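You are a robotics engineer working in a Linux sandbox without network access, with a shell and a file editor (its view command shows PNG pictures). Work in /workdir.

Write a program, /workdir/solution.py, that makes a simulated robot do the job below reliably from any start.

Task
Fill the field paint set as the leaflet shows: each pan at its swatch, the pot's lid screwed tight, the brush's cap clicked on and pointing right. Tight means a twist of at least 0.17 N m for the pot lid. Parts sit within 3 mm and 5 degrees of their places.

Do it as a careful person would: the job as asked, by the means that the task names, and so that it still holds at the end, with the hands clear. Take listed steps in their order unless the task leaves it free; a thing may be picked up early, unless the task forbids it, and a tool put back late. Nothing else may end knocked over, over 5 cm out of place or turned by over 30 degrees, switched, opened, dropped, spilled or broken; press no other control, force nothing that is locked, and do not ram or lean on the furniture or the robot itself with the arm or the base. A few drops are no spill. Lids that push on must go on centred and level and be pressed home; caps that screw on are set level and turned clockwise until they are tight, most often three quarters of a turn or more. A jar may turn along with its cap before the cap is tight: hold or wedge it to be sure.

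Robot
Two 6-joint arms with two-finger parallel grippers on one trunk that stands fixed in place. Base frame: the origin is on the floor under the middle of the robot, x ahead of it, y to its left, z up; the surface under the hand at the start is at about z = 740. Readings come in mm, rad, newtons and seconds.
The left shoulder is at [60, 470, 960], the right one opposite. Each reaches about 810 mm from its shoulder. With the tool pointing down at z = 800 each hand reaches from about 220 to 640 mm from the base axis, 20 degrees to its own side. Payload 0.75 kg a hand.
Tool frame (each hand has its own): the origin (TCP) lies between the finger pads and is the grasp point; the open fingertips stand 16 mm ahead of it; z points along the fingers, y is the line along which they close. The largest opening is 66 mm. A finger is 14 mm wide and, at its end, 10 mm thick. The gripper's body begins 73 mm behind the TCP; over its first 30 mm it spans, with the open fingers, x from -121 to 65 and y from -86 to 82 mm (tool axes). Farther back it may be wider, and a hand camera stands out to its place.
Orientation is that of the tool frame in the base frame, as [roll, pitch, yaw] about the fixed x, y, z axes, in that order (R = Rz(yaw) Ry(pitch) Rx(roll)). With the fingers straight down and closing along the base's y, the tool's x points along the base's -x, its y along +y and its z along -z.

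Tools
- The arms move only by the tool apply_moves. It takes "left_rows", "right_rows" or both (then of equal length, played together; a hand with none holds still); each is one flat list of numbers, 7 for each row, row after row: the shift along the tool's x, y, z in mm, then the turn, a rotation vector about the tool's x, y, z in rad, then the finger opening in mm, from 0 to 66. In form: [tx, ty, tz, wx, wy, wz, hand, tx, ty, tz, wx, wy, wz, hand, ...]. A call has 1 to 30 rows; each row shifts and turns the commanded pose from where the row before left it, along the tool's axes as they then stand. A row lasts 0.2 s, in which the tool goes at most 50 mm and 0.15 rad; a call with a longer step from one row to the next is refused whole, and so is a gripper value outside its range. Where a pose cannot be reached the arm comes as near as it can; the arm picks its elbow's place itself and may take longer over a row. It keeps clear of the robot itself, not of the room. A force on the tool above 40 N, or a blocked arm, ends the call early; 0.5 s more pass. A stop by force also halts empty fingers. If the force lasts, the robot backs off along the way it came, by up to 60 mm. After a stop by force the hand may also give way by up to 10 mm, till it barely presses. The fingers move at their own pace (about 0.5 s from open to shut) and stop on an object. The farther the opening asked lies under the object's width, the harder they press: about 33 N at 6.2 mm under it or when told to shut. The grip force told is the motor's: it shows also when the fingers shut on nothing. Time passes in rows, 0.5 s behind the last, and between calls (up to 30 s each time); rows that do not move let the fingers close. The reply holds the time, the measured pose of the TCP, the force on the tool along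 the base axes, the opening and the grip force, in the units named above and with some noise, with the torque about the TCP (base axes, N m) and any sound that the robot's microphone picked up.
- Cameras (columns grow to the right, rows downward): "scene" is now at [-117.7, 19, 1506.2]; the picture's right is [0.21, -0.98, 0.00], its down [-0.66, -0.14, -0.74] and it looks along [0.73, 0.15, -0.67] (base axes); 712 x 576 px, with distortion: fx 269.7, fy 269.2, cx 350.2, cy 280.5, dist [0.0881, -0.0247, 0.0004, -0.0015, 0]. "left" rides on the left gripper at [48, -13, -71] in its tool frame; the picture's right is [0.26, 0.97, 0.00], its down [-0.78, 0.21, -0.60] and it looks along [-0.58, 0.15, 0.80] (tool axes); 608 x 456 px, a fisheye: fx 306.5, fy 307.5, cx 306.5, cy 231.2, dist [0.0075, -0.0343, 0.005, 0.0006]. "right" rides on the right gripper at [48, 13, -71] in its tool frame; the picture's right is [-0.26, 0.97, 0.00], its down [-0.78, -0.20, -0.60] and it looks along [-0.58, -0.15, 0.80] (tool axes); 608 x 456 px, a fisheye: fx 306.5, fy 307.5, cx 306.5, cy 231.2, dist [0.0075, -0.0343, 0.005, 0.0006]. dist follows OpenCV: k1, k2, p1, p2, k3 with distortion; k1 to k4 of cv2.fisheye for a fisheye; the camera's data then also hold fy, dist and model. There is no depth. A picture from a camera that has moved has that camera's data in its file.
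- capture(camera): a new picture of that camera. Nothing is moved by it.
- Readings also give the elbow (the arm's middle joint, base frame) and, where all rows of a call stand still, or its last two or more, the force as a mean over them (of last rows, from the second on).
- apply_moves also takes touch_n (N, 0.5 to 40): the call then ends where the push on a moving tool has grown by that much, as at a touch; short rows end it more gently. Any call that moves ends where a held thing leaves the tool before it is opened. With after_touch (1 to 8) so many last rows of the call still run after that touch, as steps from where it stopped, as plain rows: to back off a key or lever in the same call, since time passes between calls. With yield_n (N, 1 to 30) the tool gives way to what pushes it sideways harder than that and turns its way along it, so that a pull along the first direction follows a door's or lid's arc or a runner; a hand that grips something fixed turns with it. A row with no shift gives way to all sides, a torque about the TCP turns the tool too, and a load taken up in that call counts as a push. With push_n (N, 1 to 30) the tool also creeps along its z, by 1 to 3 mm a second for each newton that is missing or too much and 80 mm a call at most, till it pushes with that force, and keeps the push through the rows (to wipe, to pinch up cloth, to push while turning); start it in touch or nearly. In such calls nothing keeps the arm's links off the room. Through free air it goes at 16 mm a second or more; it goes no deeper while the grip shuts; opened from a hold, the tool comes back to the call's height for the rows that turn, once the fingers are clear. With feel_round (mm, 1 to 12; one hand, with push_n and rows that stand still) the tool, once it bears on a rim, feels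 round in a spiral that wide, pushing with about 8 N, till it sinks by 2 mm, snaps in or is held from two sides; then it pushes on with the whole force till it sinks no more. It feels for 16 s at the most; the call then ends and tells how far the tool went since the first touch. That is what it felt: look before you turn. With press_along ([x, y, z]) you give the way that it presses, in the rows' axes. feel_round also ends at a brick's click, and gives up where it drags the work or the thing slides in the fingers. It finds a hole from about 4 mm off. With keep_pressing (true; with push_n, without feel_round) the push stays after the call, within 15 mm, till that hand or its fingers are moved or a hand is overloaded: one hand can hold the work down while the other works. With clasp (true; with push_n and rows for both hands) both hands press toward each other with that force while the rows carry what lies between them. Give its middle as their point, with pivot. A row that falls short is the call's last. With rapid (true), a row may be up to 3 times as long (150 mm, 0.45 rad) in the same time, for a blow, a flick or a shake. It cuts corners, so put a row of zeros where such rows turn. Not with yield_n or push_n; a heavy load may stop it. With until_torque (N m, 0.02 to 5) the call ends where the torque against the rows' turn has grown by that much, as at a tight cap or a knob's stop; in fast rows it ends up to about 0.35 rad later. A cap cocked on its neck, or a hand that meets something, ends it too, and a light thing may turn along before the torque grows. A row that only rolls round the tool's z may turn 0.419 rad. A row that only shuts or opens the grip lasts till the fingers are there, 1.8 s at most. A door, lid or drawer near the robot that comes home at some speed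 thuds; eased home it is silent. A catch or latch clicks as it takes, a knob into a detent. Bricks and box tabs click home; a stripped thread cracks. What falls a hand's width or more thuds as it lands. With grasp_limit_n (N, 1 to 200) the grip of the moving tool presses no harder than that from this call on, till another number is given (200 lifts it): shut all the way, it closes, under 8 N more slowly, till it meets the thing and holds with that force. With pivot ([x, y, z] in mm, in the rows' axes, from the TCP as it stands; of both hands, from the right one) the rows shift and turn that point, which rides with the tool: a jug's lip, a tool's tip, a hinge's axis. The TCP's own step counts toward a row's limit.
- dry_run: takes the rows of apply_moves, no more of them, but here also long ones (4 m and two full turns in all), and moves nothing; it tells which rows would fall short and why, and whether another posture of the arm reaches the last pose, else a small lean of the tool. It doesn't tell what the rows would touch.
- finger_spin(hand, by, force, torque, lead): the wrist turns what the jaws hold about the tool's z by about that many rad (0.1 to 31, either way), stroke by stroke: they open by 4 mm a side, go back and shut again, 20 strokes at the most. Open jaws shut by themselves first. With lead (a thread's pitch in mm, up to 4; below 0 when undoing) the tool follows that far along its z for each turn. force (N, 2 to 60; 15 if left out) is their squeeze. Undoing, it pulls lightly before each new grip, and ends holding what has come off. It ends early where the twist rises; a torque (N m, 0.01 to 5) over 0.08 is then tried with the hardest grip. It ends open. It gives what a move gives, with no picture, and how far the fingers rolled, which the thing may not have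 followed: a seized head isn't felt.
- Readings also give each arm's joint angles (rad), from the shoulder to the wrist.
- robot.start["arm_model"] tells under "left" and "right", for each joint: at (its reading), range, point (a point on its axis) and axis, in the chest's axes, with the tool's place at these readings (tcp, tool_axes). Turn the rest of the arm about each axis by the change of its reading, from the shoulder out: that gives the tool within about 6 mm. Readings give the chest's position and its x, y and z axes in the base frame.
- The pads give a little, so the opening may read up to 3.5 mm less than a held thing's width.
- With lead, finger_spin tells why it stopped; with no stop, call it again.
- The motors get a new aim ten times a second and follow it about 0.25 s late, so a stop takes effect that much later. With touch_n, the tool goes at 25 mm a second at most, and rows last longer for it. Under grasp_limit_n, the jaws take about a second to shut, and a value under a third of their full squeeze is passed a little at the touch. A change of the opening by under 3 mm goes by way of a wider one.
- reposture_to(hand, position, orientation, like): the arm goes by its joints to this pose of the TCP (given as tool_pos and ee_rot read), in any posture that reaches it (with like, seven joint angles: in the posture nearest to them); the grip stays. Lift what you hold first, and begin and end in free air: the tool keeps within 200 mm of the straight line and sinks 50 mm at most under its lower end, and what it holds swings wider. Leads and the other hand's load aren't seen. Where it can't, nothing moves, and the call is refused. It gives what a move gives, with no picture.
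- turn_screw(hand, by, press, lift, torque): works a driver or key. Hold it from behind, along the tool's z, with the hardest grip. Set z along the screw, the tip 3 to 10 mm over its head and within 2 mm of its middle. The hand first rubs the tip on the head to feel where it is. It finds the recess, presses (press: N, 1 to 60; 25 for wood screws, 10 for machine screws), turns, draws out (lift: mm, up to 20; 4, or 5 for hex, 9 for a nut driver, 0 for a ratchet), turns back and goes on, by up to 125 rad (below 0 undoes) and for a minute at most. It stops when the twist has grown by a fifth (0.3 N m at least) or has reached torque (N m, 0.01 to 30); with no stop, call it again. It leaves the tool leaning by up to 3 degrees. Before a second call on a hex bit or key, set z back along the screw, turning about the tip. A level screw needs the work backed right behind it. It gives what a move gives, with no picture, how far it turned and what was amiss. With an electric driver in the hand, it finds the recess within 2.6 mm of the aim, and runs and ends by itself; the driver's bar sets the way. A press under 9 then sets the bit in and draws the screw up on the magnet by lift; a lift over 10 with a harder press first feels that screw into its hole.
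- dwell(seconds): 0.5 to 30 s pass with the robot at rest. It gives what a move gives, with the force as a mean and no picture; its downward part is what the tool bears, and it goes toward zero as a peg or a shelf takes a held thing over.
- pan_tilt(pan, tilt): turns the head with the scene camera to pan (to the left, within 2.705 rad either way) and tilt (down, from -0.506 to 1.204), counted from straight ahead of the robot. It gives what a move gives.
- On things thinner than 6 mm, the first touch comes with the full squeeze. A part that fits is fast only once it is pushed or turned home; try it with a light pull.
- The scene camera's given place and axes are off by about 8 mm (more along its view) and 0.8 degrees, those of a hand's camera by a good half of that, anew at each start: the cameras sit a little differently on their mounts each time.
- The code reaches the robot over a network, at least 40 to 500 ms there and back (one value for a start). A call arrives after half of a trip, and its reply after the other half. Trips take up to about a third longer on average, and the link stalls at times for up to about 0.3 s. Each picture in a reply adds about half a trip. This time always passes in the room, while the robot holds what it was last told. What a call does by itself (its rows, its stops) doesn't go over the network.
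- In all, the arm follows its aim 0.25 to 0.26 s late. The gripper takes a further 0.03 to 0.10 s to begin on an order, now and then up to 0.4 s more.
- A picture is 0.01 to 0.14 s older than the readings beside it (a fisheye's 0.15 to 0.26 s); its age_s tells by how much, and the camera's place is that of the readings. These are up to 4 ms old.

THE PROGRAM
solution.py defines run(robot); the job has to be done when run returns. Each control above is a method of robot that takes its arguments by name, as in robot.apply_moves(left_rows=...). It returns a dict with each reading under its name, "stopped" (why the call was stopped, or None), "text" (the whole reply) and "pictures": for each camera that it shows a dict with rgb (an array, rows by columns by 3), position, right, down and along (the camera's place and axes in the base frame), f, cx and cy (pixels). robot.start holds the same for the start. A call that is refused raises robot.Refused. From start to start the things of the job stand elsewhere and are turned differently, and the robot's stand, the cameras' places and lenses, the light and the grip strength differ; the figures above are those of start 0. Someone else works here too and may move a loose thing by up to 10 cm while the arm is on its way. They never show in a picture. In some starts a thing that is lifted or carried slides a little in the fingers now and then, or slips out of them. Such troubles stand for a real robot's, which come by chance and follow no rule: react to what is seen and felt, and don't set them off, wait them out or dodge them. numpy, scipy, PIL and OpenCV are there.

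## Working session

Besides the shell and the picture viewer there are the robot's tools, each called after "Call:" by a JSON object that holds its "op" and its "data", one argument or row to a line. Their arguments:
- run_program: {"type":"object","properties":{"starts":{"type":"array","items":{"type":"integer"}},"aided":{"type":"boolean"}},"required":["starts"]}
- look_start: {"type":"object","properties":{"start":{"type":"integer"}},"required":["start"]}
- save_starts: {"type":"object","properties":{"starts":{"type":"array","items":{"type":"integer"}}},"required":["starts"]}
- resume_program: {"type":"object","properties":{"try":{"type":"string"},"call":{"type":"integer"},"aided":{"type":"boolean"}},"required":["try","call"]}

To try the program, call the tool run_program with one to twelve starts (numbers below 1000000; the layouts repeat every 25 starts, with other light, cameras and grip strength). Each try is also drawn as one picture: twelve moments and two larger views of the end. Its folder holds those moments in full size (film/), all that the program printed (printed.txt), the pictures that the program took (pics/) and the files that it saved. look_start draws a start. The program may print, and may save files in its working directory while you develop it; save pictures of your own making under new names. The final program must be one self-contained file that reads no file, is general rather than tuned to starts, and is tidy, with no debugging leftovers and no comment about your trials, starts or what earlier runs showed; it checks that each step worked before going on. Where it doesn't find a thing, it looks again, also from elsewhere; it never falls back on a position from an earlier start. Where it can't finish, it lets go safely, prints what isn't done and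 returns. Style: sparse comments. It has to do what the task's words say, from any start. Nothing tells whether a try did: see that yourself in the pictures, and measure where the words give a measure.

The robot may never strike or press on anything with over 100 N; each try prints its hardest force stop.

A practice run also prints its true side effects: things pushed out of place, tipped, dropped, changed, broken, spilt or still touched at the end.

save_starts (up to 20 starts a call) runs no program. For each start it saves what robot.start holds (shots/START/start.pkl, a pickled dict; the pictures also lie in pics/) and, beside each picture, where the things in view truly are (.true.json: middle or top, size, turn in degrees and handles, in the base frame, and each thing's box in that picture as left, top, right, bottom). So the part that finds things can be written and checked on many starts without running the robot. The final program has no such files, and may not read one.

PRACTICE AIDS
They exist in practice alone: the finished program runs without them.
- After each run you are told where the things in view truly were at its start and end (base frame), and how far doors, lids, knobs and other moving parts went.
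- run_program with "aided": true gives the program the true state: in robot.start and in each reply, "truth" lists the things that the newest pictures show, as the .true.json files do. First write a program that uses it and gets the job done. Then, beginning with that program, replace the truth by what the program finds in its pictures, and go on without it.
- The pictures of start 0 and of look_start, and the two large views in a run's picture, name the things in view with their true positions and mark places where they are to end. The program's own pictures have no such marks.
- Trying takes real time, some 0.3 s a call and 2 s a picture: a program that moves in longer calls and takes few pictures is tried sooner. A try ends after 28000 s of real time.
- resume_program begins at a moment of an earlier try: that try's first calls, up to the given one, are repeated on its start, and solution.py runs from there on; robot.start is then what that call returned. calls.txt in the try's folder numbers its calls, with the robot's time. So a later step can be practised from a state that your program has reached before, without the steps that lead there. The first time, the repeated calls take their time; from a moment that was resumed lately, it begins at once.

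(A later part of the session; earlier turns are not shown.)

```bash
cd /workdir/dev; cat src/c_arm.py src/d_base.py
```

```text
# ---------------------------------------------------------------- arms

TIP = frame((2.7, 0, 16.5))
OPEN = 66.0
FINGER = [np.array([(-5, 0, 0), (5, 0, 0), (-5, 2, 0), (5, 2, 0),
                    (-19, 3, -40), (13.5, 3, -40), (-19, 18, -40), (13.5, 18, -40)], float),
          np.array([(-18, 3, -38), (13, 3, -38), (-18, 24, -38), (14, 24, -38), (18, 30, -46),
                    (-30, 6, -85), (22, 6, -85), (-30, 45, -85), (22, 45, -85)], float)]
SIGHT = np.array([-np.sin(18 * DEG), 0, np.cos(18 * DEG)])
JOINTS = [0, 1, 3, 4, 5, 6]
WRIST_TURN = 2.8


def fingers(width):
    """The fingers as convex solids in the hand's frame."""
    return [(part + (0, width / 2, 0)) * (1, side, 1) for side in (1, -1) for part in FINGER]


def finger_edges(width):
    y, edges = width / 2 + 0.14, []
    outline = np.array([(11.25, y + 14.07, -30), (4.92, y + 1.89, 0), (4.92, y, 0), (-4.92, y, 0), (-18.84, y + 3.72, -40)])
    for side in (1, -1):
        for i in (0, 2, 3):
            edges.append(line(*(outline[i:i + 2] * (1, side, 1)), BRIGHTER * side, step=2.0, trim=1.2))
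    return np.vstack(edges)


class Chain:
    """An arm's kinematics, for many postures at once."""

    def __init__(self, model, chest):
        self.rest = np.array(model['at'])[JOINTS]
        self.range = np.array(model['range'])[JOINTS]
        self.points = np.array(model['point'])[JOINTS] + chest
        self.axes = unit(np.array(model['axis'])[JOINTS])
        self.end = frame(np.array(model['tcp']) + chest, turn(rotvec(np.array(model['tool_axes']).T))) @ TIP
        self.shoulder, self.clockwise = self.points[1], np.sign(self.axes[5] @ self.end[:3, 2])
        self.wrist = carry(inv(self.end), self.points[4])
        self.reach = norm(self.points[2] - self.points[1]) + norm(self.points[4] - self.points[2])

    def forward(self, q):
        q = np.atleast_2d(q)
        pose = np.tile(np.eye(4), (len(q), 1, 1))
        axes, points = [], []
        for i, (axis, point) in enumerate(zip(self.axes, self.points)):
            axes.append(pose[:, :3, :3] @ axis)
            points.append(pose[:, :3, :3] @ point + pose[:, :3, 3])
            cross, angle = np.cross(np.eye(3), axis), (q[:, i] - self.rest[i])[:, None, None]
            step = np.tile(np.eye(4), (len(q), 1, 1))
            step[:, :3, :3] += np.sin(angle) * cross + (1 - np.cos(angle)) * (cross @ cross)
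            step[:, :3, 3] = point - step[:, :3, :3] @ point
            pose = pose @ step
        pose = pose @ self.end
        axes, points = np.stack(axes, 1), np.stack(points, 1)
        jacobian = np.concatenate([np.cross(axes, pose[:, None, :3, 3] - points), axes], 2)
        return pose, jacobian.transpose(0, 2, 1)

    def pose(self, q):
        return self.forward(q)[0].reshape(np.shape(q)[:-1] + (4, 4))

    def solve(self, poses, seed):
        """Joint angles for the poses, and by how much each is missed."""
        goal = np.reshape(poses, (-1, 4, 4))
        q = np.broadcast_to(seed, (len(goal), 6)).copy()
        weight = np.array([1, 1, 1, 200, 200, 200.0])
        for _ in range(40):
            pose, jacobian = self.forward(q)
            miss = np.c_[goal[:, :3, 3] - pose[:, :3, 3], rotvec(goal[:, :3, :3] @ pose[:, :3, :3].transpose(0, 2, 1))] * weight
            if np.abs(miss).max() < 0.003:
                break
            slope = (jacobian * weight[:, None]).transpose(0, 2, 1)
            step = np.linalg.solve(slope @ slope.transpose(0, 2, 1) + 4 * np.eye(6), slope @ miss[..., None])[..., 0]
            q += step / np.maximum(1, np.abs(step).max(1, keepdims=True) / 0.3)
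        return q.reshape(np.shape(poses)[:-2] + (6,)), np.abs(miss).max(1)

    def stretch(self, poses):
        wrist = poses[..., :3, :3] @ self.wrist + poses[..., :3, 3]
        return norm(wrist - self.shoulder, axis=-1)


class Arm:
    """Moves a hand to true poses, allowing for the joints' offsets and friction."""

    def __init__(self, robot, side):
        self.robot, self.side = robot, side
        self.chain = Chain(robot.start['arm_model'][side], np.array(robot.start['chest position']).round())
        self.offset = np.zeros(6)
        self.way = np.zeros(6)
        self.opening, self.load = OPEN, None
        self.read(robot.start)
        self.outward = np.sign(self.chain.shoulder[1])
        self.home = frame((300, 420 * self.outward, 930), pointing(0))
        self.command, self.doubt = self.chain.pose(self.q + self.lag(self.q, self.way)), 1.0
        self.stated_mount = self.mount = inv(self.chain.pose(self.q)) @ self.stated(robot.start['pictures'][side])

    @staticmethod
    def stated(picture):
        axes = np.array([picture['right'], picture['down'], picture['along']]).T
        return frame(picture['position'], turn(rotvec(axes)))

    def read(self, reply):
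        def get(name):
            return np.array(reply[f'{self.side}_{name}'], float)
        tool = frame(get('tool_pos'), Rotation.from_euler('xyz', get('ee_rot')).as_matrix())
        self.q = self.chain.solve(tool @ TIP, get('joint angles')[JOINTS])[0]
        self.width = float(get('gripper_width'))
        self.force = np.array(reply.get(f'{self.side}_mean force', get('ft_force')), float)
        self.moment = get('moment')
        self.stopped, self.text = reply['stopped'], reply['text']
        self.reply = reply  #dev

    @property
    def pose(self):
        return self.chain.pose(self.q + self.offset)

    @property
    def holding(self):
        return self.width > self.opening + 2

    def lag(self, q, way):
        """How far each joint's command leads the joint while it moves the given way."""
        pose, jacobian = (value[0] for value in self.chain.forward(q))
        load = -(jacobian[2, 1] - 130 * np.cross(jacobian[3:, 1], pose[:3, 2])[2]) / 500
        sag = np.array([0, 2.4 - 29.1 * load, -4.5, 0, -1.3, 0])
        return (sag + np.array([2.2, 10 + 10.4 * load, 6, 2.5, 4, 3.3]) * way) * 1e-3

    def postures(self, poses):
        """True joint angles for the poses, with NaN where one is out of comfortable reach."""
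        poses = np.reshape(poses, (-1, 4, 4))
        q = np.full((len(poses), 6), np.nan)
        near = self.chain.stretch(poses) < self.chain.reach - 7
        if near.any():
            q[near], miss = self.chain.solve(poses[near], self.chain.rest)
            q[:, 5] = wrap(q[:, 5])
            read = q[near] - self.offset
            inside = (read > self.chain.range[:, 0] + 0.08) & (read < self.chain.range[:, 1] - 0.08)
            fine = (miss < 0.1) & inside.all(1) & (np.abs(read[:, 3]) < 1.7) & (read[:, 4] > 0.3) & (read[:, 2] > 0.12)
            q[np.flatnonzero(near)[~fine]] = np.nan
        return q

    def reaches(self, *poses):
        return not np.isnan(self.postures(np.array(poses))).any()

    def detour(self, poses):
        """A small cost for the way from here to each pose."""
        pose = self.pose
        way = norm(poses[:, :3, 3] - pose[:3, 3], axis=1) + 150 * norm(rotvec(inv(pose) @ poses), axis=1)
        return 2.5 * way / (way + 30) + way / 1000

    def path(self, q, goal, pace):
        """Joint angles from q to a pose: the wrist goes straight and the fingertips rise evenly."""
        start = self.chain.pose(q)
        end = self.chain.solve(goal, q)[0] if alike(start, goal, 45, 0.2) else self.postures(goal)[0]
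        if np.isnan(end).any():
            raise Trouble(f'the {self.side} hand cannot reach {goal[:3, 3].round()}')
        rows = max(norm(goal[:3, 3] - start[:3, 3]) / pace, norm(rotvec(inv(start) @ goal)) / 0.14, abs(end - q)[5] / 0.16)
        ramp = min(3, int(2 * rows))
        speeds = np.r_[np.linspace(0, 1, ramp // 2 + 2)[1:-1], np.ones(max(1, int(rows))), np.linspace(1, 0, ramp + 2)[1:-1] ** 1.5]
        share = (np.cumsum(speeds) / speeds.sum())[:, None]
        seeds = q + share * (end - q)
        poses = self.chain.pose(seeds)
        wrists = [carry(pose, self.chain.wrist) for pose in (start, goal)]
        poses[:, :3, 3] = wrists[0] + share * (wrists[1] - wrists[0]) - poses[:, :3, :3] @ self.chain.wrist
        poses[:, 2, 3] = start[2, 3] + share[:, 0] * (goal[2, 3] - start[2, 3])
        return self.chain.solve(poses, seeds)[0]

    def rows_to(self, command):
        step = inv(self.command @ inv(TIP)) @ command @ inv(TIP)
        count = int(max(norm(step[:3, 3]) / 49, norm(rotvec(step)) / 0.148)) + 1
        spin = rotvec(step) / count
        self.command = command
        return [[*(turn(-i * spin) @ step[:3, 3] / count), *spin, self.opening] for i in range(count)]

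    def go(self, *poses, pace=36.0, rest=1, touching=False):
        """Goes through poses at a pace in mm a row, and rests for some rows."""
        postures, rows = [self.q + self.offset], []
        first = self.q  #dev
        for pose in poses:
            postures += list(self.path(postures[-1], pose, pace))
        for before, q in zip(postures, postures[1:]):
            self.way = np.clip(self.way + (q - before) / 1e-3, -1, 1)
            rows += self.rows_to(self.chain.pose(q - self.offset + self.lag(q, self.way)))
        self.play(rows + self.pause(rest))
        self.note('go', aim=postures[-1] - self.offset, first=first, n=len(rows), touching=touching)  #dev
        if not (touching or self.stopped):
            self.learn_miss(self.chain.pose(postures[-1] - self.offset))

    def grip(self, opening):
        self.opening = float(np.clip(opening, 0, OPEN))
        self.play(self.pause(2))

    def pause(self, rows):
        return [[0.0] * 6 + [self.opening]] * rows

    def learn_miss(self, aim):
        """Takes part of a free move's miss as an error in the believed command."""
        pose = self.chain.pose(self.q)
        self.command = frame(self.command[:3, 3] + self.doubt * (pose[:3, 3] - aim[:3, 3]),
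                             turn(self.doubt * rotvec(pose @ inv(aim))) @ self.command[:3, :3])
        self.doubt = max(0.35, self.doubt / 1.7)

    def play(self, rows, **options):
        for i in range(0, len(rows), 30):
            try:
                self.read(self.robot.apply_moves(**{f'{self.side}_rows': np.ravel(rows[i:i + 30]).tolist()}, **options))
            except self.robot.Refused as refusal:
                self.stopped = f'refused: {refusal}'
            if self.stopped or 'push_n' in options:
                self.command, self.way, self.doubt = self.chain.pose(self.q), np.zeros(6), 1.0
            if self.stopped:
                break

    def roll(self, angle, step, rest=1, **options):
        """Turns the hand about the fingers' axis, clockwise as seen from behind it."""
        count = int(abs(angle) / step) + 1
        self.command = self.command @ inv(TIP) @ flat(0, 0, 0, angle) @ TIP
        self.play([[0, 0, 0, 0, 0, angle / count, self.opening]] * count + self.pause(rest), **options)

    def wound_back(self, pose):
        """The pose, rolled about the fingers' axis as far anticlockwise as the wrist allows."""
        q = self.chain.solve(pose, self.chain.rest)[0]
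        q[5] = self.offset[5] - WRIST_TURN * self.chain.clockwise
        return self.chain.pose(q)

    def room_to_roll(self, poses):
        return WRIST_TURN - self.chain.clockwise * (self.postures(poses) - self.offset)[:, 5]

    def facing(self, point, distance, rotation):
        return frame(point - rotation @ (self.mount[:3, 3] * (1, 0, 1) + distance * SIGHT), rotation)

    def viewpoint(self, point, distance, swing=0.0, lean=0.0, roll=0.0):
        """A pose in reach, as near to the one asked as may be, that has the point in clear view; or None."""
        out = point - self.chain.shoulder
        heading = np.arctan2(out[1], out[0])
        for more, share in product(np.arange(0, 56, 4) * DEG, (1, 0.6, 0.3)):
            pose = self.facing(point, distance, pointing(heading + swing * share, lean + more, roll))
            if self.chain.stretch(pose) < self.chain.reach - 20 and self.reaches(pose):
                return pose
        return None

    def look(self):
        for _ in range(3):
            picture = self.robot.capture(camera=self.side)['pictures'][self.side]
            if norm((self.chain.pose(self.q) @ self.stated_mount)[:3, 3] - picture['position']) < 5:
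                break
            self.read(self.robot.dwell(seconds=0.5))
        return self.view(picture, self.q, self.width)

    def view(self, picture, q, width):
        hand = self.chain.pose(q + self.offset)
        view = View(picture, hand @ self.mount)
        view.arm, view.picture, view.q, view.width, view.hand = self, picture, q, width, hand
        view.free = view.without([carry(hand, part) for part in fingers(width)], 3)
        return view

    def find_fingers(self, views):
        """Finds where the camera sits from the open fingers' outline, which all these views share."""
        view = View(views[0].picture, self.stated_mount)
        view.image = np.minimum(np.max([v.image for v in views], 0), 170)
        edges = finger_edges(views[0].width)
        moves = grid_of(x=np.arange(-12, 12.1, 1), y=np.arange(-12, 12.1, 1), z=np.arange(-14, 14.1, 2))
        start = frame(moves[sweep(view, edges, np.eye(4), moves, blur=2.5, cap=30).argmax(), :3])
        fit = Fit(view, lambda eye: edges, np.eye(4), (5, 5, 7, 0.004, 0.004, 0.004), (9, 6, 4, 2, 2), start=start, faint=10)
        if fit.share < 0.6:
            raise Trouble(f'the {self.side} fingers were not made out')
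        self.mount = inv(fit.pose) @ self.stated_mount
        return fit


# ---------------------------------------------------------------- the paint set's base

# Hues of the swatches from left to right; the base's x runs to the right, its z starts at its top.
HUES = {'yellow': 55, 'orange': 31, 'red': 2, 'pink': 328, 'purple': 268,
        'blue': 225, 'teal': 177, 'green': 108, 'brown': 18}
SWATCHES = np.array([((i - 4) * 23.0, 68.2, 0) for i in range(9)])
GROOVE_Y, GROOVE_END, GROOVE_WIDTH = -71.0, -18.0, 13.3
BASE_SIZE = np.array([226.0, 170.0, 18.0])
HOLLOWS = {f'{name} pan': (x, 34.0, 19.8, 30.8) for name, x in zip(HUES, SWATCHES[:, 0])}
HOLLOWS.update({'mixing plate': (-58.0, -28.0, 86.2, 49.3), 'eraser': (17.0, -28.0, 25.2, 37.2), 'pot': (76.0, -28.0, 43.2, 43.2)})
DEPTH = 5.0
STRIP_EDGES = rectangle(0, 68.2, 0, 212, 24, DARKER, step=4)
OUTER_EDGES = rectangle(0, 0, 0, *BASE_SIZE[:2], BRIGHTER, step=5)
HOLLOW_EDGES = np.vstack([ring(x, y, 0, w / 2, BRIGHTER, 36) if name == 'pot' else rectangle(x, y, 0, w, l, BRIGHTER, step=4)
                          for name, (x, y, w, l) in HOLLOWS.items()]
                         + [rectangle(47.5, GROOVE_Y, 0, 131, GROOVE_WIDTH, BRIGHTER, step=5)])
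HOLLOW_EDGES = HOLLOW_EDGES[HOLLOW_EDGES[:, 0] < 112]


def on_base(base, pose):
    return (np.abs(carry(inv(base), pose[:3, 3])[:2]) < BASE_SIZE[:2] / 2).all()


def base_edges(eye):
    facing = (np.cross(OUTER_EDGES[:, 3:6], UP) * (eye - OUTER_EDGES[:, :3])).sum(1) > 0
    return np.vstack([STRIP_EDGES, HOLLOW_EDGES, OUTER_EDGES[~facing]])


def paint_masks(image):
    """For each paint, the pixels that may be of its colour."""
    hue, saturation, value = cv2.split(cv2.cvtColor(image / 255, cv2.COLOR_RGB2HSV))
    off = {name: np.abs(wrap(hue - centre, 360)) for name, centre in HUES.items()}
    bright = value / np.percentile(value, 75)
    masks = {name: (off[name] < 22) & (saturation > 0.3) & (bright > 0.25) for name in HUES}
    masks['yellow'] = (off['yellow'] < 11) & (saturation > 0.5) & (bright > 0.6)
    masks['orange'] = (off['orange'] < 14) & (saturation > 0.6) & (bright > 0.75)
    masks['red'] = (off['red'] < 10) & (saturation > 0.6) & (bright > 0.55)
    masks['pink'] &= np.abs(wrap(hue - 322, 360)) < 24
    masks['brown'] = (off['brown'] < 13) & (saturation > 0.5) & (bright < 0.8) & (bright > 0.15)
    return masks


def blobs(mask, least):
    count, labels, stats, centres = cv2.connectedComponentsWithStats(mask.astype(np.uint8), connectivity=4)
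    return ((centres[i], labels == i) for i in range(1, count) if stats[i, 4] >= least)


def swatch_rows(view):
    """Colours that stand in a row as the swatches do: the base's rough pose, their order and pixels."""
    marks = [(i, centre) for i, name in enumerate(list(HUES)[:8]) for centre, _ in blobs(view.paints[name] & (view.free > 0), 14)]
    if len(marks) < 3:
        return []
    order, pixels = np.array([mark[0] for mark in marks]), np.array([mark[1] for mark in marks])
    places = view.on_level(pixels, BASE_Z)[:, :2]
    rows, best = [], []
    for a, b in zip(*np.nonzero(order[None] > order[:, None] + 1)):
        step = (places[b] - places[a]) / (order[b] - order[a])
        if 18 < norm(step) < 29:
            miss = norm(places - places[a] - np.outer(order - order[a], step), axis=1)
            pose = flat(*(places[a] + (4 - order[a]) * step), BASE_Z, np.arctan2(step[1], step[0])) @ frame(-SWATCHES[4])
            rows.append((np.maximum(0, 5 - miss).sum(), miss < 4, pose))
    for _, member, pose in sorted(rows, key=lambda row: -row[0]):
        if member.sum() >= 3 and all(apart(pose, other[0]) > 20 for other in best):
            best.append((pose, order[member], pixels[member]))
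    return best[:2]


def hidden(view, pose, filling, margin):
    return view.without([carry(pose @ thing.seat, thing.solid) for thing in filling], margin)


def base_from_swatches(view, rough, order, pixels, filling):
    """Fits the swatches, then the edges ever farther from them."""
    def misses(x):
        moved = rough @ frame(x[:3], turn(x[3:]))
        return np.r_[(view.project(carry(moved, SWATCHES[order])) - pixels).ravel(), x[:3] / 20, x[3:] / 0.03]

    x = least_squares(misses, np.zeros(6), loss='soft_l1').x
    pose = prior = rough @ frame(x[:3], turn(x[3:]))
    spread = (10, 10, 10, 0.04, 0.04, 0.05)
    free = hidden(view, pose, filling, 4)
    pose = Fit(view, lambda eye: STRIP_EDGES, prior, spread, (8, 5), free).pose
    for radius in (45, 60, 80, 110, 150):
        def nearby(eye):
            edges = base_edges(eye)
            return edges[norm(edges[:, None, :3] - SWATCHES[order], axis=2).min(1) < radius]
        pose = Fit(view, nearby, prior, spread, (5, 3), free, pose).pose
    return pose


def swatches_agree(view, pose, free):
    pixels = view.project(carry(pose, SWATCHES[:8]))
    seen = sample(free, pixels, cv2.INTER_NEAREST) > 0
    hue = cv2.cvtColor(sample(view.image, pixels)[None] / 255, cv2.COLOR_RGB2HSV)[0, :, 0]
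    right = np.abs(wrap(hue - list(HUES.values())[:8], 360)) < 25
    return right[seen].sum() >= 0.6 * seen.sum()


def filled_edges(view, pose, filling):
    """The base's edges that the things in it leave in view, and the marks on those things."""
    parts = [(base_edges(carry(inv(pose), view.eye)), filling)]
    parts += [(thing.marks + np.r_[thing.seat[:3, 3], np.zeros(6)], [other for other in filling if other.size[2] > 20])
              for thing in filling if len(thing.marks)]
    return np.vstack([edges[sample(hidden(view, pose, things, 2), view.project(carry(pose, edges[:, :3])), cv2.INTER_NEAREST) > 0]
                      for edges, things in parts])


def fit_base(view, guess, filling, span):
    """The pose of the base, with these things in it, within span of a guess, or None."""
    edges = filled_edges(view, guess, filling)
    if len(edges) < 60:
        return None
    steps = np.linspace(-span, span, 13)
    moves = grid_of(x=steps, y=steps, yaw=steps[::2] / 200)
    move = moves[sweep(view, edges, guess, moves).argmax()]
    start = guess @ frame(move[:3], turn(move[3:]))
    edges = filled_edges(view, start, filling)
    if len(edges) < 60:
        return None
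    fit = Fit(view, lambda eye: edges, start, (10, 10, 1, 0.004, 0.004, 0.05), (4, 4, 3, 2, 2))
    view.last_base = fit  #dev
    if fit.support > 60 and fit.share > 0.6 and swatches_agree(view, fit.pose, hidden(view, fit.pose, filling, 2)):
        return fit
    return None


def find_base(view, guess=None, filling=()):
    fit = None if guess is None else fit_base(view, guess, filling, 6.0)
    if fit is None or fit.share < 0.75:
        fits = [fit_base(view, base_from_swatches(view, *row, filling), filling, 1.0) for row in swatch_rows(view)]
        fit = max(filter(None, fits + [fit]), key=lambda f: f.support, default=None)
    return fit


def calibrate(arms, sightings):
    """Sets joint offsets and camera turns so that the base is seen level, at its height and at rest."""
    owner = np.array([arms.index(arm) for arm, _, _ in sightings])
    joints, seen = (np.array([sighting[i] for sighting in sightings]) for i in (1, 2))
    turned = [rotvec(arm.mount @ inv(arm.stated_mount)) for arm in arms]

    def misses(x):
        poses = np.empty_like(seen)
        for i, (arm, part) in enumerate(zip(arms, x.reshape(2, 9))):
            if (owner == i).any():
                mount = frame(rotation=turn(part[6:] - turned[i])) @ arm.mount
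                poses[owner == i] = arm.chain.pose(joints[owner == i] + part[:6]) @ mount @ seen[owner == i]
        yaws = np.arctan2(poses[:, 1, 0], poses[:, 0, 0])
        prior = x.reshape(2, 9) / (0.015, 0.05, 0.05, 0.05, 0.05, 0.05, 0.007, 0.007, 0.007)
        return np.r_[poses[:, :2, 2].ravel() / 0.004, (poses[:, 2, 3] - BASE_Z) / 0.7,
                     np.diff(poses[:, :2, 3], axis=0).ravel(), wrap(np.diff(yaws)) / 0.005, prior.ravel()]

    x = np.ravel([np.r_[arm.offset, spin] for arm, spin in zip(arms, turned)])
    for loss in ('soft_l1', 'cauchy'):
        x = least_squares(misses, x, loss=loss, f_scale=2.0, x_scale=0.01, max_nfev=15).x
    say('residual', np.abs(misses(x)).max())  #dev
    for arm, part, spin in zip(arms, x.reshape(2, 9), turned):
        arm.offset, arm.mount = part[:6], frame(rotation=turn(part[6:] - spin)) @ arm.mount
```

```bash
cd /workdir/dev; sed -n 312,340p src/g_job.py; echo ......; sed -n 311,340p src/e_things.py; echo ......; cat hooks.py build.py x12.py sub.py; ls; ls /workdir /workdir/tries 2>/dev/null | head -60
```

```text
            hand = self.hand_for(thing, thing.tipped(way, inset, depth))
            self.move(arm, raised(hand, max(0, 1.5 - self.headroom(hand, arm.width))), pace=pace, touching=True)
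            say('    dip', self.gap(arm, way), arm.force, self.headroom(arm.pose, arm.width))  #dev
        if carry(self.load_pose(arm), thing.corner(way))[2] > -1.2:
            self.move(arm, raised(arm.pose, 15), pace=10)
        else:
            self.release(arm)

    def gap(self, arm, way):  #dev
        thing = arm.load  #dev
        return (carry(self.load_pose(arm), thing.corner(way)) - carry(thing.tipped(way, 0, 0), thing.corner(way))) * np.r_[-way, -1]  #dev

    def lay(self, arm, way):
        """Lets the brush roll into its groove from just above it."""
        thing = arm.load
        hand = self.hand_for(thing, thing.arrival(way))
        lowest = self.headroom(hand, arm.width)
        self.aim(arm, raised(hand, 3 - lowest), 1.2)
        self.move(arm, raised(hand, 0.5 - lowest), pace=2, touching=True)
        say('    lay', self.load_pose(arm)[:3, 3], rotvec(self.load_pose(arm)) / DEG)  #dev
        self.release(arm)

    def cover(self, arm, way):
        """Sets the lid level on the pot's neck; where it bears on the rim it is drawn to the middle."""
        lid = arm.load
        on_neck = lid.arrival(way)
        self.aim(arm, self.hand_for(lid, raised(on_neck, 7)), 1.0, 2.0)
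        shift = np.array([0, 0, 0.5])
        for _ in range(4):
......

    def edges(self, eye):
        return np.vstack([self.mouth, outline(self.shell, eye, 1.4, step=2.5)])

    @staticmethod
    def pattern(x, y):
        return contrast(abs(np.hypot(x, y) - 17.5) < 2.5, np.hypot(x, y) < 24)


class Lid(Thing):
    name, size, period, faint = 'lid', np.array([44.5, 44.5, 12.0]), 0, 5.0
    bite, clarity, headings, fastening = 4.0, 0.62, Pot.headings, 'screwed on'
    floors = Thing.floors + (BASE_Z + 29,)
    seat, plays = flat(*HOLLOWS['pot'][:2], 31), [(0, 0, z) for z in (0, 2.5, 5)]
    solid = drum((-6, 22.25), (3.5, 22.25), (6, 19.75))

    def grip(self, lean):
        return super().grip(lean) @ frame(TIP[:3, 3] * (1, 0, 0))

    def ways(self, scene):
        return WAYS[:1]

    def arrival(self, way):
        return raised(self.seat, 5)

    def fits_in(self, off):
        return -2 < off[2, 3] < 7.5 and norm(off[:2, 3]) < 3 and tilt_of(off) < 5 * DEG

    def meets(self, scene):
        return [self, scene.pot]
......
import pickle as _pickle, time as _time, traceback as _traceback
np.set_printoptions(precision=2, suppress=True, linewidth=200)
LOG = {'calls': [], 'notes': []}
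_t0 = _time.time()
_out = None


def say(*a):
    global _out
    if _out is None:
        _out = open('log.txt', 'w')
    print('%3d %4.0fs' % (len(LOG['calls']), _time.time() - _t0), *[('%.2f' % v if isinstance(v, float) else v) for v in a], file=_out, flush=True)


class Spy:
    def __init__(self, robot):
        self.robot, self.start, self.Refused = robot, robot.start, robot.Refused
        LOG['start'] = self.light(robot.start)

    @staticmethod
    def light(r):
        r = dict(r)
        r['pictures'] = {k: {a: b for a, b in p.items() if a != 'rgb'} for k, p in (r.get('pictures') or {}).items()}
        return r

    def __getattr__(self, name):
        def call(**kw):
            t = _time.time()
            try:
                r = getattr(self.robot, name)(**kw)
            except self.Refused as e:
                say('REFUSED', name, e)
                raise
            LOG['calls'].append((name, kw, self.light(r), _time.time() - t))
            if r.get('stopped'):
                say('STOPPED', name, r['stopped'])
            return r
        return call


def note(kind, **kw):
    LOG['notes'].append((len(LOG['calls']), kind, kw))


def _arm_note(self, kind, **kw):
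    note(kind, side=self.side, q=self.q.copy(), way=self.way.copy(), command=self.command.copy(), offset=self.offset.copy(), force=self.force, **kw)


Arm.note = _arm_note
_look = Arm.look


def _logged_look(self):
    v = _look(self)
    v.call = len(LOG['calls'])
    note('view', side=self.side, q=self.q.copy(), width=self.width, offset=self.offset.copy(), mount=self.mount.copy())
    return v


Arm.look = _logged_look


def logged(f):
    def run(robot):
        try:
            f(Spy(robot))
        except Exception:
            say(_traceback.format_exc())
            print(_traceback.format_exc()[-600:])
        finally:
            say('end')
            _pickle.dump(LOG, open('log.pkl', 'wb'))
    return run


def restore(robot, name, call):
    """Rebuilds the job as it was at a call of an earlier try."""
    import glob
    log = _pickle.load(open(glob.glob(f'/workdir/runs/{name}*')[0] + '/log.pkl', 'rb'))
    now, robot.start = robot.start, log['start']
    LOG['start'] = log['start']
    job = Job(robot)
    for arm in job.arms:
        view = [kw for n, k, kw in log['notes'] if k == 'view' and kw['side'] == arm.side and n <= call][-1]
        go = [kw for n, k, kw in log['notes'] if k == 'go' and kw['side'] == arm.side and n <= call][-1]
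        arm.offset = [kw for n, k, kw in log['notes'] if k == 'go' and kw['side'] == arm.side][-1]['offset']
        arm.mount = [kw for n, k, kw in log['notes'] if k == 'view' and kw['side'] == arm.side][-1]['mount']
        arm.command, arm.way, arm.doubt = go['command'], go['way'], 0.35
        arm.opening = [c[1][arm.side + '_rows'][-1] for c in log['calls'][:call] if arm.side + '_rows' in c[1]][-1]
        arm.read(now)
    states = [kw for n, k, kw in log['notes'] if k == 'scene' and n <= call]
    if states:
        state = states[-1]
        job.scene.base, job.scene.mat, job.scene.fixtures = state['base'], state['mat'], state['fixtures']
        if 'lid' not in state['things']:
            job.scene.lid.pose = np.eye(4)
            job.scene.shut_pot()
        for thing in job.scene.things:
            thing.__dict__.update(state['things'][thing.name])
        for arm, load in zip(job.arms, state['loads']):
            arm.load = next((t for t in job.scene.things if t.name == load), None)
    return job


def _snapshot(job):
    s = job.scene
    note('scene', base=s.base, mat=s.mat, fixtures=list(s.fixtures), loads=[a.load and a.load.name for a in job.arms],
         things={t.name: {k: getattr(t, k) for k in ('pose', 'held', 'last_seen', 'placed', 'fast', 'seen_from', 'turned', 'mouth_seen') if hasattr(t, k)} for t in s.things})


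_move = Job.move


def _logged_move(self, *a, **k):
    _snapshot(self)
    return _move(self, *a, **k)


Job.move = _logged_move
import sys,glob,re
src=''.join(open(f).read() for f in sorted(glob.glob('/workdir/dev/src/*.py')))
open('/workdir/dev/core.py','w').write(src)
if len(sys.argv)>1 and sys.argv[1]=='final':
    open('/workdir/solution.py','w').write(''.join(l for l in src.splitlines(True) if not l.rstrip().endswith('#dev')))
elif len(sys.argv)>1:
    open('/workdir/solution.py','w').write(src+'\n\n'+open('/workdir/dev/hooks.py').read()+'\n\n'+open(sys.argv[1]).read())
_seek=Job.seek
def seek(self,thing,n=[0]):
    n[0]+=1
    if n[0]>6: raise RuntimeError('too many seeks')
    _seek(self,thing)
Job.seek=seek
_rec=Job.recover
def recover(self,n=[0]):
    n[0]+=1
    if n[0]>8: raise RuntimeError('too many troubles')
    _rec(self)
Job.recover=recover
run=logged(run)
def sub(path, old, new):
    s=open(path).read(); assert s.count(old)==1,(path,old,s.count(old)); open(path,'w').write(s.replace(old,new))
A,B,C,D,E,F,G=['/workdir/dev/src/'+n+'.py' for n in ('a_geometry','b_view','c_arm','d_base','e_things','f_scene','g_job')]
__pycache__
basefit.pkl
basefit.py
build.py
calib0.py
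cam.py
cases.pkl
core.py
draw.py
e1.py
e2.py
ed1.py
ed2.py
fing0.py
fing1.py
fric.pkl
fric.py
fric2.py
h1.py
h2.py
h3.py
h4.py
h5.py
h6.py
hooks.py
img
kin.py
mot.py
p1.py
p2.py
p3.py
p4.py
p5.py
plot.py
rect0.py
sheet.py
src
sub.py
t1.py
t10.py
t11.py
t12.py
t13.py
t14.py
t15.py
t16.py
t17.py
t18.py
t2.py
t20.py
t21.py
t3.py
t4.py
t5.py
t6.py
t7.py
t8.py
t9.py
tr.py
truth.py
v1.py
v10.py
v11.py
v12.py
v13.py
v14.py
v15.py
v16.py
v2.py
v3.py
v4.py
v5.py
v6.py
v7.py
v8.py
v9.py
vv.py
x1.py
x10.py
x11.py
x12.py
x2.py
x3.py
x4.py
x5.py
x6.py
x7.py
x8.py
x9.py
/workdir:
dev
pics
runs
shots
solution.py
start0
```

```bash
cd /workdir/dev; sed -n 296,320p src/g_job.py; ls ../runs | tail -30; cat t21.py tr.py h1.py h5.py h6.py v16.py; ls ../runs/023*
```

```text
    def hand_for(self, thing, pose):
        """The hand's pose that gives its load this pose in the base."""
        return self.scene.base @ pose @ thing.turned @ inv(thing.held)

    def load_pose(self, arm):
        return inv(self.scene.base) @ arm.pose @ arm.load.held @ inv(arm.load.turned)

    def headroom(self, hand, opening):
        """How far the hand's lowest point is above the base's top."""
        return carry(inv(self.scene.base), hand_points(hand[None], opening)[0])[:, 2].min()

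    def insert(self, arm, way):
        """Dips a corner of the load into its hollow, slides that against the walls and lets go."""
        thing = arm.load
        self.aim(arm, self.hand_for(thing, thing.tipped(way, INSET, -2)), 1.5)
        for inset, depth, pace in ((INSET, 3.5, 3), (-1.2, 5.5, 1.5)):
            hand = self.hand_for(thing, thing.tipped(way, inset, depth))
            self.move(arm, raised(hand, max(0, 1.5 - self.headroom(hand, arm.width))), pace=pace, touching=True)
            say('    dip', self.gap(arm, way), arm.force, self.headroom(arm.pose, arm.width))  #dev
        if carry(self.load_pose(arm), thing.corner(way))[2] > -1.2:
            self.move(arm, raised(arm.pose, 15), pace=10)
        else:
            self.release(arm)

    def gap(self, arm, way):  #dev
013_start15
013_start16
013_start22
013_start3
013_start4
013_start8
014_start3
014_start8
015_start3
015_start8
016_start3
016_start4
016_start8
017_start3
017_start4
017_start8
018_start8
019_start8
020_start8
021_start0
021_start3
021_start4
021_start8
022_start0
023_start0
023_start13
023_start16
023_start3
023_start4
023_start8
from tr import *
# insertion traces relative to the true base: name, believed dips, true u v z tilt
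NAME={'eraser':'grey eraser','mixing plate':'mixing plate','pot':'water pot','lid':'pot lid','brush':'pocket brush','cap':'brush cap'}
for a in sys.argv[1:]:
    nm,name,lo,hi=a.split(':');R=Run(nm);name=name.replace('_',' ');tn=NAME.get(name) or name.replace(' pan',' full pan')
    th=[t for t in Scene([]).things if t.name==name][0]
    L=open(R.dir+'/log.txt').read().split('\n')
    for n in range(int(lo),int(hi)+1):
        nme,kw,r,dt=R.log['calls'][n-1];T=things(r)
        if tn not in T: continue
        b=T['paint set base'];B=flat(*b['centre'][:2],769,b['yaw']*DEG)
        p=carry(inv(B),T[tn]['centre'])-th.seat[:3,3]
        print(n,nme[:3],p.round(1),'t',T[tn]['tilt'],'y',int(wrap(T[tn]['yaw']-b['yaw'],180)),b['centre'][:2],' '.join(l[10:].strip() for l in L if l[:3].strip()==str(n))[:110])
import sys
from draw import *
def things(r):
    T=r.get('truth') or [];T=T['things'] if isinstance(T,dict) else T
    return {t['name']:t for t in T}
if __name__=='__main__':
    R=Run(sys.argv[1]);a,b=int(sys.argv[2]),int(sys.argv[3])
    for n in range(a,b+1):
        name,kw,r,dt=R.log['calls'][n-1];T=things(r)
        side='left' if 'left_rows' in kw or kw.get('camera')=='left' or kw.get('hand')=='left' else 'right'
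        s=' | '.join(f"{k.split()[0]} {np.array(t['centre'])} y{t['yaw']:.0f} t{t['tilt']}" for k,t in T.items() if any(w in k for w in sys.argv[4:]))
        print(n,name[:5],side[0],len(kw.get(side+'_rows',[]))//7,r.get(side+'_tool_pos'),r.get(side+'_gripper_width'),r.get(side+'_ft_force'),s,r.get('stopped') or '',r.get('sound') or r.get('sounds') or '')
# gathers hold episodes and sits cases with truth into a pickle
from tr import *
NAME={'eraser':'grey eraser','mixing plate':'mixing plate','pot':'water pot','lid':'pot lid','brush':'pocket brush','cap':'brush cap'}
def tname(n): return NAME.get(n) or n.replace(' pan',' full pan')
out={'held':[],'sits':[]}
for d in sorted(glob.glob('../runs/0*')):
    nm=d.split('/')[-1]
    if int(nm[:3])<15 or not glob.glob(d+'/log.pkl'): continue
    try: R=Run(nm)
    except Exception as e: print(nm,e);continue
    if not R.log['calls'] or 'truth' not in R.log['calls'][0][2]: continue
    lines=open(d+'/log.txt').read().split('\n')
    bases={}
    for l in lines:
        w=l.replace('[',' ').replace(']',' ').split()
        if len(w)>7 and w[2]=='base': bases[int(w[0])]=[float(x) for x in w[3:8]]
    scenes=R.notes('scene')
    for n,k,kw in R.log['notes']:
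        if k not in out or n not in R.views: continue
        T=things(R.log['calls'][n-1][2])
        if tname(kw['name']) not in T: continue
        sc=next((s for m,s in scenes if m>=n),None)
        out[k].append(dict(run=nm,n=n,name=kw['name'],pose=kw['pose'],prior=kw['prior'],true=T[tname(kw['name'])],tbase=T.get('paint set base'),
                           base=sc['base'] if sc and n in bases and np.allclose(sc['base'][:3,3],bases[n][:3],atol=.02) else None,shut=bool(sc) and 'lid' not in sc['things']))
pickle.dump(out,open('cases.pkl','wb'));print({k:len(v) for k,v in out.items()})
from collections import defaultdict
E=defaultdict(list)
for c in out['held']:
    if c['base'] is None or c['tbase'] is None: continue
    p=c['pose'][:3,3] if c['name']!='brush' else carry(c['pose'],(23,0,0))
    e=(p-c['base'][:3,3])-(np.array(c['true']['centre'])-c['tbase']['centre']-UP*9)
    E[c['name']].append(e)
    if norm(e)>2.6: print(c['run'],c['n'],c['name'],e)
for k,v in E.items(): v=np.array(v);print(k,len(v),v.mean(0),v.std(0))
from h2 import *
def keep(th,v,held,c):
    fit=th.fit_in_hand(v,held)
    ray=unit(fit.pose[:3,3]-v.eye);back=(v.hand@held-fit.pose)[:3,3]
    if norm(np.cross(ray,back))<2.2: fit.pose=shifted(fit.pose,ray*(back@ray))
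    else: print('     slid',c['run'],c['n'],c['name'],back,norm(np.cross(ray,back)))
    return inv(v.hand)@fit.pose,fit.share
evaluate(episodes(),keep,' keep',2.5)
cs=[c for c in C['sits'] if 'pan' in c['name'] and c['base'] is not None]
for c in cs: c['view']=run(c['run']).view(c['n'])
bad=[c for c in cs if c['true']['tilt']>2 or c['true']['centre'][2]>771]
print(len(cs),[(c['run'][4:],c['n'],c['name'],c['true']['tilt']) for c in bad])
for alpha,faint in ((0,12),(0,8),(0.5,6),(0.75,5),(0.75,3.5)):
    G=[];B=[]
    for c in cs:
        th=make(c);lack=1.1-cv2.cvtColor(np.float32([[(HUES[th.colour],0.85,0.85)]]),cv2.COLOR_HSV2RGB)[0,0]
        th.marks=rectangle(0,0,6.5,17.05,28.05,lack/lack.sum()-alpha/3*(th.colour!='brown'),step=1.5);th.faint=faint if th.colour!='brown' else 12
        v=c['view'];f=th.fit(v,c['base']@th.seat,(1,1,1,.02,.02,.04),(6,4,3,2,2));off=inv(c['base']@th.seat)@f.pose
        inner=sample(v.paints[th.colour].astype(np.uint8),v.project(carry(f.pose,rectangle(0,0,6.5,13,24,step=1.5)[:,:3])),cv2.INTER_NEAREST).mean()
        r=(round(float(f.share),2),round(float(norm(off[:3,3])),1),round(float(tilt_of(off)/DEG),1),round(float(inner),2),c['run'][9:],c['n'],th.colour)
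        if f.seen>.4: (B if any(c is b for b in bad) else G).append(r)
    print(alpha,faint,'\n  good',sorted(G)[:7],'\n   maxoff',sorted(G,key=lambda r:-r[1])[:2],sorted(G,key=lambda r:-r[2])[:2],'\n   inner',sorted(G,key=lambda r:r[3])[:3],'\n  bad',B)
from h2 import *
def perched(th):
    out=[]
    for way in ((1,0,0),(-1,0,0),(0,1,0),(0,-1,0)):
        way=np.array(way,float);L=th.size@abs(way)
        low=-way*L/2-UP*th.size[2]/2
        rot=turn(np.cross(way,UP)*np.arcsin(DEPTH/(L-1.5)))
        out.append(frame(low+way*2.2-rot@low,rot))
    return out
for sel in ('pan','eraser','plate'):
  cs=[c for c in C['sits'] if sel in c['name'] and c['base'] is not None]
  for c in cs: c['view']=run(c['run']).view(c['n'])
  bad=[c for c in cs if c['true']['tilt']>2 or c['true']['centre'][2]>771]
  for alpha,faint,sp in ((0,12,1),(0.75,5,1),(0.75,5,.5),(0.5,6,.5)) if sel=='pan' else ((0,0,1),(0,0,.5)):
    G=[];B=[];O=[]
    for c in cs:
        th=make(c)
        if sel=='pan':
            lack=1.1-cv2.cvtColor(np.float32([[(HUES[th.colour],0.85,0.85)]]),cv2.COLOR_HSV2RGB)[0,0]
            th.marks=rectangle(0,0,6.5,17.05,28.05,lack/lack.sum()-alpha/3*(th.colour!='brown'),step=1.5);th.faint=faint if th.colour!='brown' else 12
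        v=c['view'];seat=c['base']@th.seat
        fs=[th.fit(v,seat@p,(sp,sp,sp,.015,.015,.03),(5,4,3,2,2)) for p in [np.eye(4)]+perched(th)]
        f=fs[0];off=inv(seat)@f.pose
        d=f.quality-max(g.quality for g in fs[1:])
        r=(round(float(d),2),round(float(f.share),2),round(float(norm(off[:3,3])),1),c['run'][9:],c['n'],c['name'][:3])
        if f.seen>.4: (B if any(c is b for b in bad) else G).append(r);O.append(off[:3,3])
    print(sel,alpha,faint,sp,'off',np.mean(O,0),'\n  good',sorted(G)[:7],'median',np.median([g[0] for g in G]),'\n  bad',B)
from tr import *
ims=[]
for a in sys.argv[1:]:
    nm,name,calls=a.split(':');R=Run(nm);name=name.replace('_',' ')
    for n in map(int,calls.split(',')):
        kind,kw=[(k,kw) for m,k,kw in R.log['notes'] if m==n and k in('held','sits') and kw['name']==name][0]
        v=R.view(n);th=[t for t in Scene([]).things+[ShutPot()] if t.name==name][0]
        if kind!='sits': th.held=1
        f=th.fit(v,kw['pose'],(.1,.1,.1,.002,.002,.004),(2,2))
        d=norm(v.eye-kw['pose'][:3,3]);r=int(max(th.size)*307/d*0.85)
        ims.append(show(v,[f],scale=150/r,crop=around(v,kw['pose'][:3,3],r),label=f'{nm[4:]} {n} {kind} {f.share:.2f}',gamma=1))
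sheet(ims[:12],4)
../runs/023_start0:
calls.txt
film
film.png
log.pkl
log.txt
pics
printed.txt
solution.py

../runs/023_start13:
calls.txt
film
film.png
log.pkl
log.txt
pics
printed.txt
solution.py

../runs/023_start16:
calls.txt
film
film.png
log.pkl
log.txt
pics
printed.txt
solution.py

../runs/023_start3:
calls.txt
film
film.png
log.pkl
log.txt
pics
printed.txt
solution.py

../runs/023_start4:
calls.txt
film
film.png
log.pkl
log.txt
pics
printed.txt
solution.py

../runs/023_start8:
calls.txt
film
film.png
log.pkl
log.txt
pics
printed.txt
solution.py
```

```bash
cd /workdir/runs; grep -v "    aim\|    base\|    spot" 023_start0/log.txt | cut -c1-170 | sed -n '8,40p;100,200p'; cat 023_start0/printed.txt
```

```text
 24  124s missing ['yellow pan', 'orange pan', 'pink pan', 'purple pan', 'blue pan', 'green pan', 'eraser', 'mixing plate', 'pot', 'lid', 'cap']
 24  133s missing ['yellow pan', 'orange pan', 'pink pan', 'blue pan', 'green pan', 'eraser', 'mixing plate', 'pot', 'lid']
 24  137s missing ['yellow pan', 'blue pan', 'green pan', 'eraser', 'mixing plate', 'pot', 'lid']
 24  142s missing ['yellow pan', 'blue pan', 'green pan', 'eraser', 'mixing plate', 'pot', 'lid']
 24  145s missing ['yellow pan', 'blue pan', 'mixing plate', 'pot', 'lid']
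 24  147s missing ['yellow pan', 'blue pan', 'mixing plate', 'pot', 'lid']
 24  148s missing ['yellow pan', 'mixing plate', 'pot', 'lid']
 26  173s missing ['yellow pan', 'mixing plate']
 28  183s missing ['yellow pan', 'mixing plate']
 30  192s missing ['yellow pan', 'mixing plate']
 32  200s missing ['yellow pan', 'mixing plate']
 34  211s missing ['yellow pan', 'mixing plate']
 36  222s missing ['yellow pan', 'mixing plate']
 38  228s missing ['yellow pan', 'mixing plate']
 41  241s missing ['mixing plate']
 43  254s missing ['mixing plate']
 45  262s missing ['mixing plate']
 47  271s missing []
 47  271s == yellow pan
 47  275s   plan yellow pan left 14.06 lean 24.00 skew 0.00 None
 49  288s   plan yellow pan left 11.49 lean 24.00 skew 0.00 None
 51  293s     at grip [-1.53 -1.33 -0.34] 0.94 [-5.5  4.4  0.9]
 52  295s     width 17.60 19.00
 54  302s     held [-2.52  0.64  3.98] [-0.11 -3.32 -0.37] 0.80 1.00 54
 56  310s     held [ 0.01 -0.08 -0.03] [-0.04 -0.1   0.01] 0.65 1.00 56
 58  316s     dip [1.93 1.64 2.67] [ 0.7 -0.5  1.6] 11.24
 59  319s     dip [-0.01 -0.14  5.1 ] [-1.  -1.2  2.7] 8.81
 63  326s   sits yellow pan [0.11 0.49 1.9 ] [1.77 0.14 0.31] 0.90 1.00 63
 63  326s == orange pan
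 63  326s   plan orange pan left 9.41 lean 24.00 skew 0.00 None
 65  334s   plan orange pan left 9.17 lean 31.00 skew 0.00 None
 72  343s     at grip [-0.31  0.37  0.57] -0.33 [-2.   2.5  0.8]
 73  345s     width 28.70 30.00
195  681s     at grip [ 0.61  0.32 -1.12] 1.25 [-0.1  0.5  1.5]
196  684s     width 28.80 30.00
198  689s     held [ 0.07  0.16 -0.09] [ 0.03 -0.06 -0.04] 0.97 1.00 198
200  699s     held [ 0.18 -0.04  0.13] [ 0.06 -0.09 -0.05] 0.87 1.00 200
202  705s     dip [3.4  2.88 3.12] [-4.4  5.8  0.6] 7.70
203  710s     dip [0.55 0.43 3.35] [ 5.9 -6.3 -2.2] 7.54
207  718s   sits blue pan [ 0.55  0.67 -1.29] [-0.58  0.7  -0.03] 1.00 1.00 207
207  718s == teal pan
207  718s   plan teal pan left 3.47 lean 8.00 skew 0.00 None
209  725s   plan teal pan left 1.36 lean 8.00 skew 0.00 None
211  729s     at grip [-0.29 -1.05  0.45] -0.49 [-4.7  2.9  1.3]
212  730s     width 28.90 30.00
214  736s     held [-0.94  0.13  0.05] [ 0.22 -5.43  0.11] 0.97 1.00 214
216  744s     held [0.02 0.09 0.01] [-0.01  0.04  0.01] 0.93 1.00 216
219  752s     dip [1.83 0.56 3.45] [-4.   3.4  2.4] 6.16
220  756s     dip [ 0.19 -0.77  2.47] [ 4.5 -8.2 -0.9] 7.18
224  763s   sits teal pan [ 0.29  0.31 -0.71] [-0.24  0.5   0.73] 1.00 1.00 224
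224  763s == green pan
224  769s   plan green pan left 48.01 lean 45.00 skew 0.44 [512.37 199.67]
226  785s   plan green pan left 45.61 lean 45.00 skew 0.44 [512.37 199.67]
231  796s     at grip [-0.14 -0.65  0.32] -0.13 [-4.6  5.5  1.2]
232  798s     width 17.70 19.00
234  804s     held [-0.01  0.38  0.4 ] [-1.22  2.17  0.21] 0.92 1.00 234
234  804s   set down green pan [512.37 199.67 757.5 ] 22.50
241  821s == green pan
241  821s   plan green pan left 3.50 lean 8.00 skew 0.00 None
243  828s   plan green pan left 1.39 lean 8.00 skew 0.00 None
245  833s     at grip [0.5  0.13 0.36] -0.29 [ 1.3 -0.8  0.7]
246  834s     width 28.50 30.00
248  840s     held [-0.01  0.14 -0.11] [ 0.01 -0.07  0.  ] 0.95 1.00 248
250  849s     held [-0.2   0.06 -0.16] [ 0.03 -0.04  0.05] 0.92 1.00 250
252  855s     dip [2.3  2.8  4.22] [-0.2  0.6  2.8] 4.92
253  859s     dip [1.04 0.24 3.23] [ 5.7 -7.9 -2.5] 5.91
257  865s   sits green pan [ 0.3  -0.36 -0.65] [-0.05  0.73  0.17] 1.00 1.00 257
257  865s == brown pan
257  865s   plan brown pan left 4.11 lean 8.00 skew 0.00 None
259  870s   plan brown pan left 2.16 lean 8.00 skew 0.00 None
263  876s     at grip [-1.1   0.51  1.34] -1.17 [-1.   1.3  0.7]
264  878s     width 28.70 30.00
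266  884s     held [-0.74  0.18 -0.37] [ 0.   -2.05  0.23] 1.00 1.00 266
268  891s     held [-0.01  0.05 -0.06] [ 0.   -0.08 -0.01] 1.00 1.00 268
270  897s     dip [2.46 2.05 3.97] [-3.2  4.3  1.9] 3.24
271  901s     dip [1.58 0.35 2.74] [ 5.2 -6.5 -1.6] 4.50
275  908s   sits brown pan [ 0.63 -0.21 -0.94] [-0.32  0.83 -0.02] 1.00 1.00 275
275  908s == eraser
275  918s   plan eraser right 20.89 lean 45.00 skew 0.00 [344.37 -64.33]
278  942s   plan eraser right 18.13 lean 45.00 skew 0.00 [344.37 -64.33]
280  949s     at grip [-0.22  0.01 -0.48] 0.49 [-3.8 -4.2  1.6]
281  950s     width 22.70 24.00
283  955s     held [-0.68  0.21  0.22] [-0.63  0.61  0.02] 0.78 0.69 283
283  955s   set down eraser [344.37 -64.33 758.  ] 90.00
290  972s == eraser
290  974s   plan eraser right 3.71 lean 8.00 skew 0.00 None
292  983s   plan eraser right 1.67 lean 8.00 skew 0.00 None
294  988s     at grip [-1.33  0.18 -1.03] 1.21 [0.4 0.9 1.3]
295  991s     width 34.70 35.80
297  996s     held [-0.19 -0.24 -0.15] [-0.39 -1.84 -0.34] 0.95 0.79 297
299 1003s     held [ 0.09  0.11 -0.05] [0.02 0.12 0.05] 0.94 0.79 299
301 1008s     dip [2.21 2.49 2.78] [0.3 0.2 1.6] 7.41
302 1013s     dip [0.81 0.4  4.28] [ 4.3  9.5 -2.4] 5.93
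306 1020s   sits eraser [ 0.57 -0.29  0.2 ] [-0.41  1.11  0.18] 0.79 1.00 306
306 1020s == mixing plate
306 1020s   plan mixing plate left 3.01 lean 8.00 skew 0.00 None
309 1030s   plan mixing plate left 1.44 lean 8.00 skew 0.00 None
311 1034s     at grip [ 0.66 -0.72  0.87] -0.78 [0.1 1.1 2. ]
312 1036s     width 47.10 48.00
314 1040s     held [-0.06  0.01 -0.14] [ 0.08 -0.05  0.04] 0.77 0.91 314
316 1047s     held [ 0.    0.09 -0.11] [-0.04 -0.01 -0.08] 0.84 0.91 316
318 1052s     dip [2.77 2.58 4.09] [ 0.8 -0.4  4.1] 4.97
319 1056s     dip [2.16 0.69 4.3 ] [-3.  -1.   4.5] 4.90
323 1065s   sits mixing plate [0.77 0.41 2.43] [ 0.22 -3.45  0.08] 1.00 1.00 323
323 1065s == mixing plate
323 1066s   plan mixing plate left 1.87 lean 8.00 skew 0.00 None
325 1071s   plan mixing plate left 1.26 lean 8.00 skew 0.00 None
327 1076s     at grip [-1.6   0.5  -0.13] -0.04 [-1.5  0.5  1.1]
328 1078s     width 46.90 48.00
330 1085s     held [-0.23  0.11  0.03] [ 0.05 -0.63 -0.07] 0.68 0.91 330
332 1089s     held [-0.   -0.01  0.06] [-0.04 -0.45  0.08] 0.75 0.91 332
336 1101s     dip [1.04 3.15 3.59] [-1.6  0.9  3.8] 6.49
337 1104s     dip [0.39 1.75 3.8 ] [-1.6 -0.5  5.3] 6.33
341 1111s   sits mixing plate [-0.24 -0.41  2.27] [-4.69 -0.62 -0.04] 0.99 1.00 341
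341 1111s == mixing plate
341 1111s   plan mixing plate left 2.68 lean 8.00 skew 0.00 None
343 1117s   plan mixing plate left 3.13 lean 8.00 skew 0.00 None
347 1122s     at grip [-0.49  0.31 -0.18] 0.08 [-2.6  2.3  0.8]
348 1123s     width 46.70 48.00
350 1128s     held [-0.74  0.06 -0.04] [ 0.03  0.13 -0.39] 0.81 0.91 350
352 1132s     held [-0.1   0.05  0.06] [-0.02  0.07 -0.06] 0.81 0.91 352
354 1137s     dip [2.25 3.25 2.98] [ 0.3 -0.3  0.6] 7.77
355 1141s     dip [2.04 2.15 4.26] [-8.2  4.8  6.4] 6.58
359 1149s   sits mixing plate [0.44 0.   2.62] [ 0.08 -3.35 -0.79] 0.98 1.00 359
359 1149s == mixing plate
359 1149s   plan mixing plate left 1.74 lean 8.00 skew 0.00 None
361 1155s   plan mixing plate left 1.16 lean 8.00 skew 0.00 None
363 1159s     at grip [ 1.23 -0.72 -0.15] 0.28 [-0.7  0.9  0.8]
364 1161s     width 47.20 48.00
366 1165s     held [0.08 0.07 0.24] [ 0.1  -0.57 -0.26] 0.70 0.91 366
368 1170s     held [-0.   -0.01  0.16] [ 0.01 -0.48 -0.02] 0.73 0.91 368
370 1175s     dip [1.25 2.21 3.58] [ 0.9 -1.5  5.6] 6.95
371 1178s     dip [-0.06  1.21  5.24] [-2.5 -1.4  1.1] 5.34
375 1185s   sits mixing plate [-0.24 -0.18 -0.02] [ 0.25 -0.27  0.11] 0.98 1.00 375
ndling of the above exception, another exception occurred:

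Traceback (most recent call last):
  File "solution.py", line 2071, in run
    f(Spy(robot))
    ~^^^^^^^^^^^^
  File "solution.py", line 1991, in run
    job.fill()
    ~~~~~~~~^^
  File "solution.py", line 1949, in fill
    self.place(scene.cap)
    ~~~~~~~~~~^^^^^^^^^^^
  File "solution.py", line 1937, in place
    self.recover()
    ~~~~~~~~~~~~^^
  File "solution.py", line 2136, in recover
    if n[0]>8: raise RuntimeError('too many troubles')
               ^^^^^^^^^^^^^^^^^^^^^^^^^^^^^^^^^^^^^^^
RuntimeError: too many troubles
```

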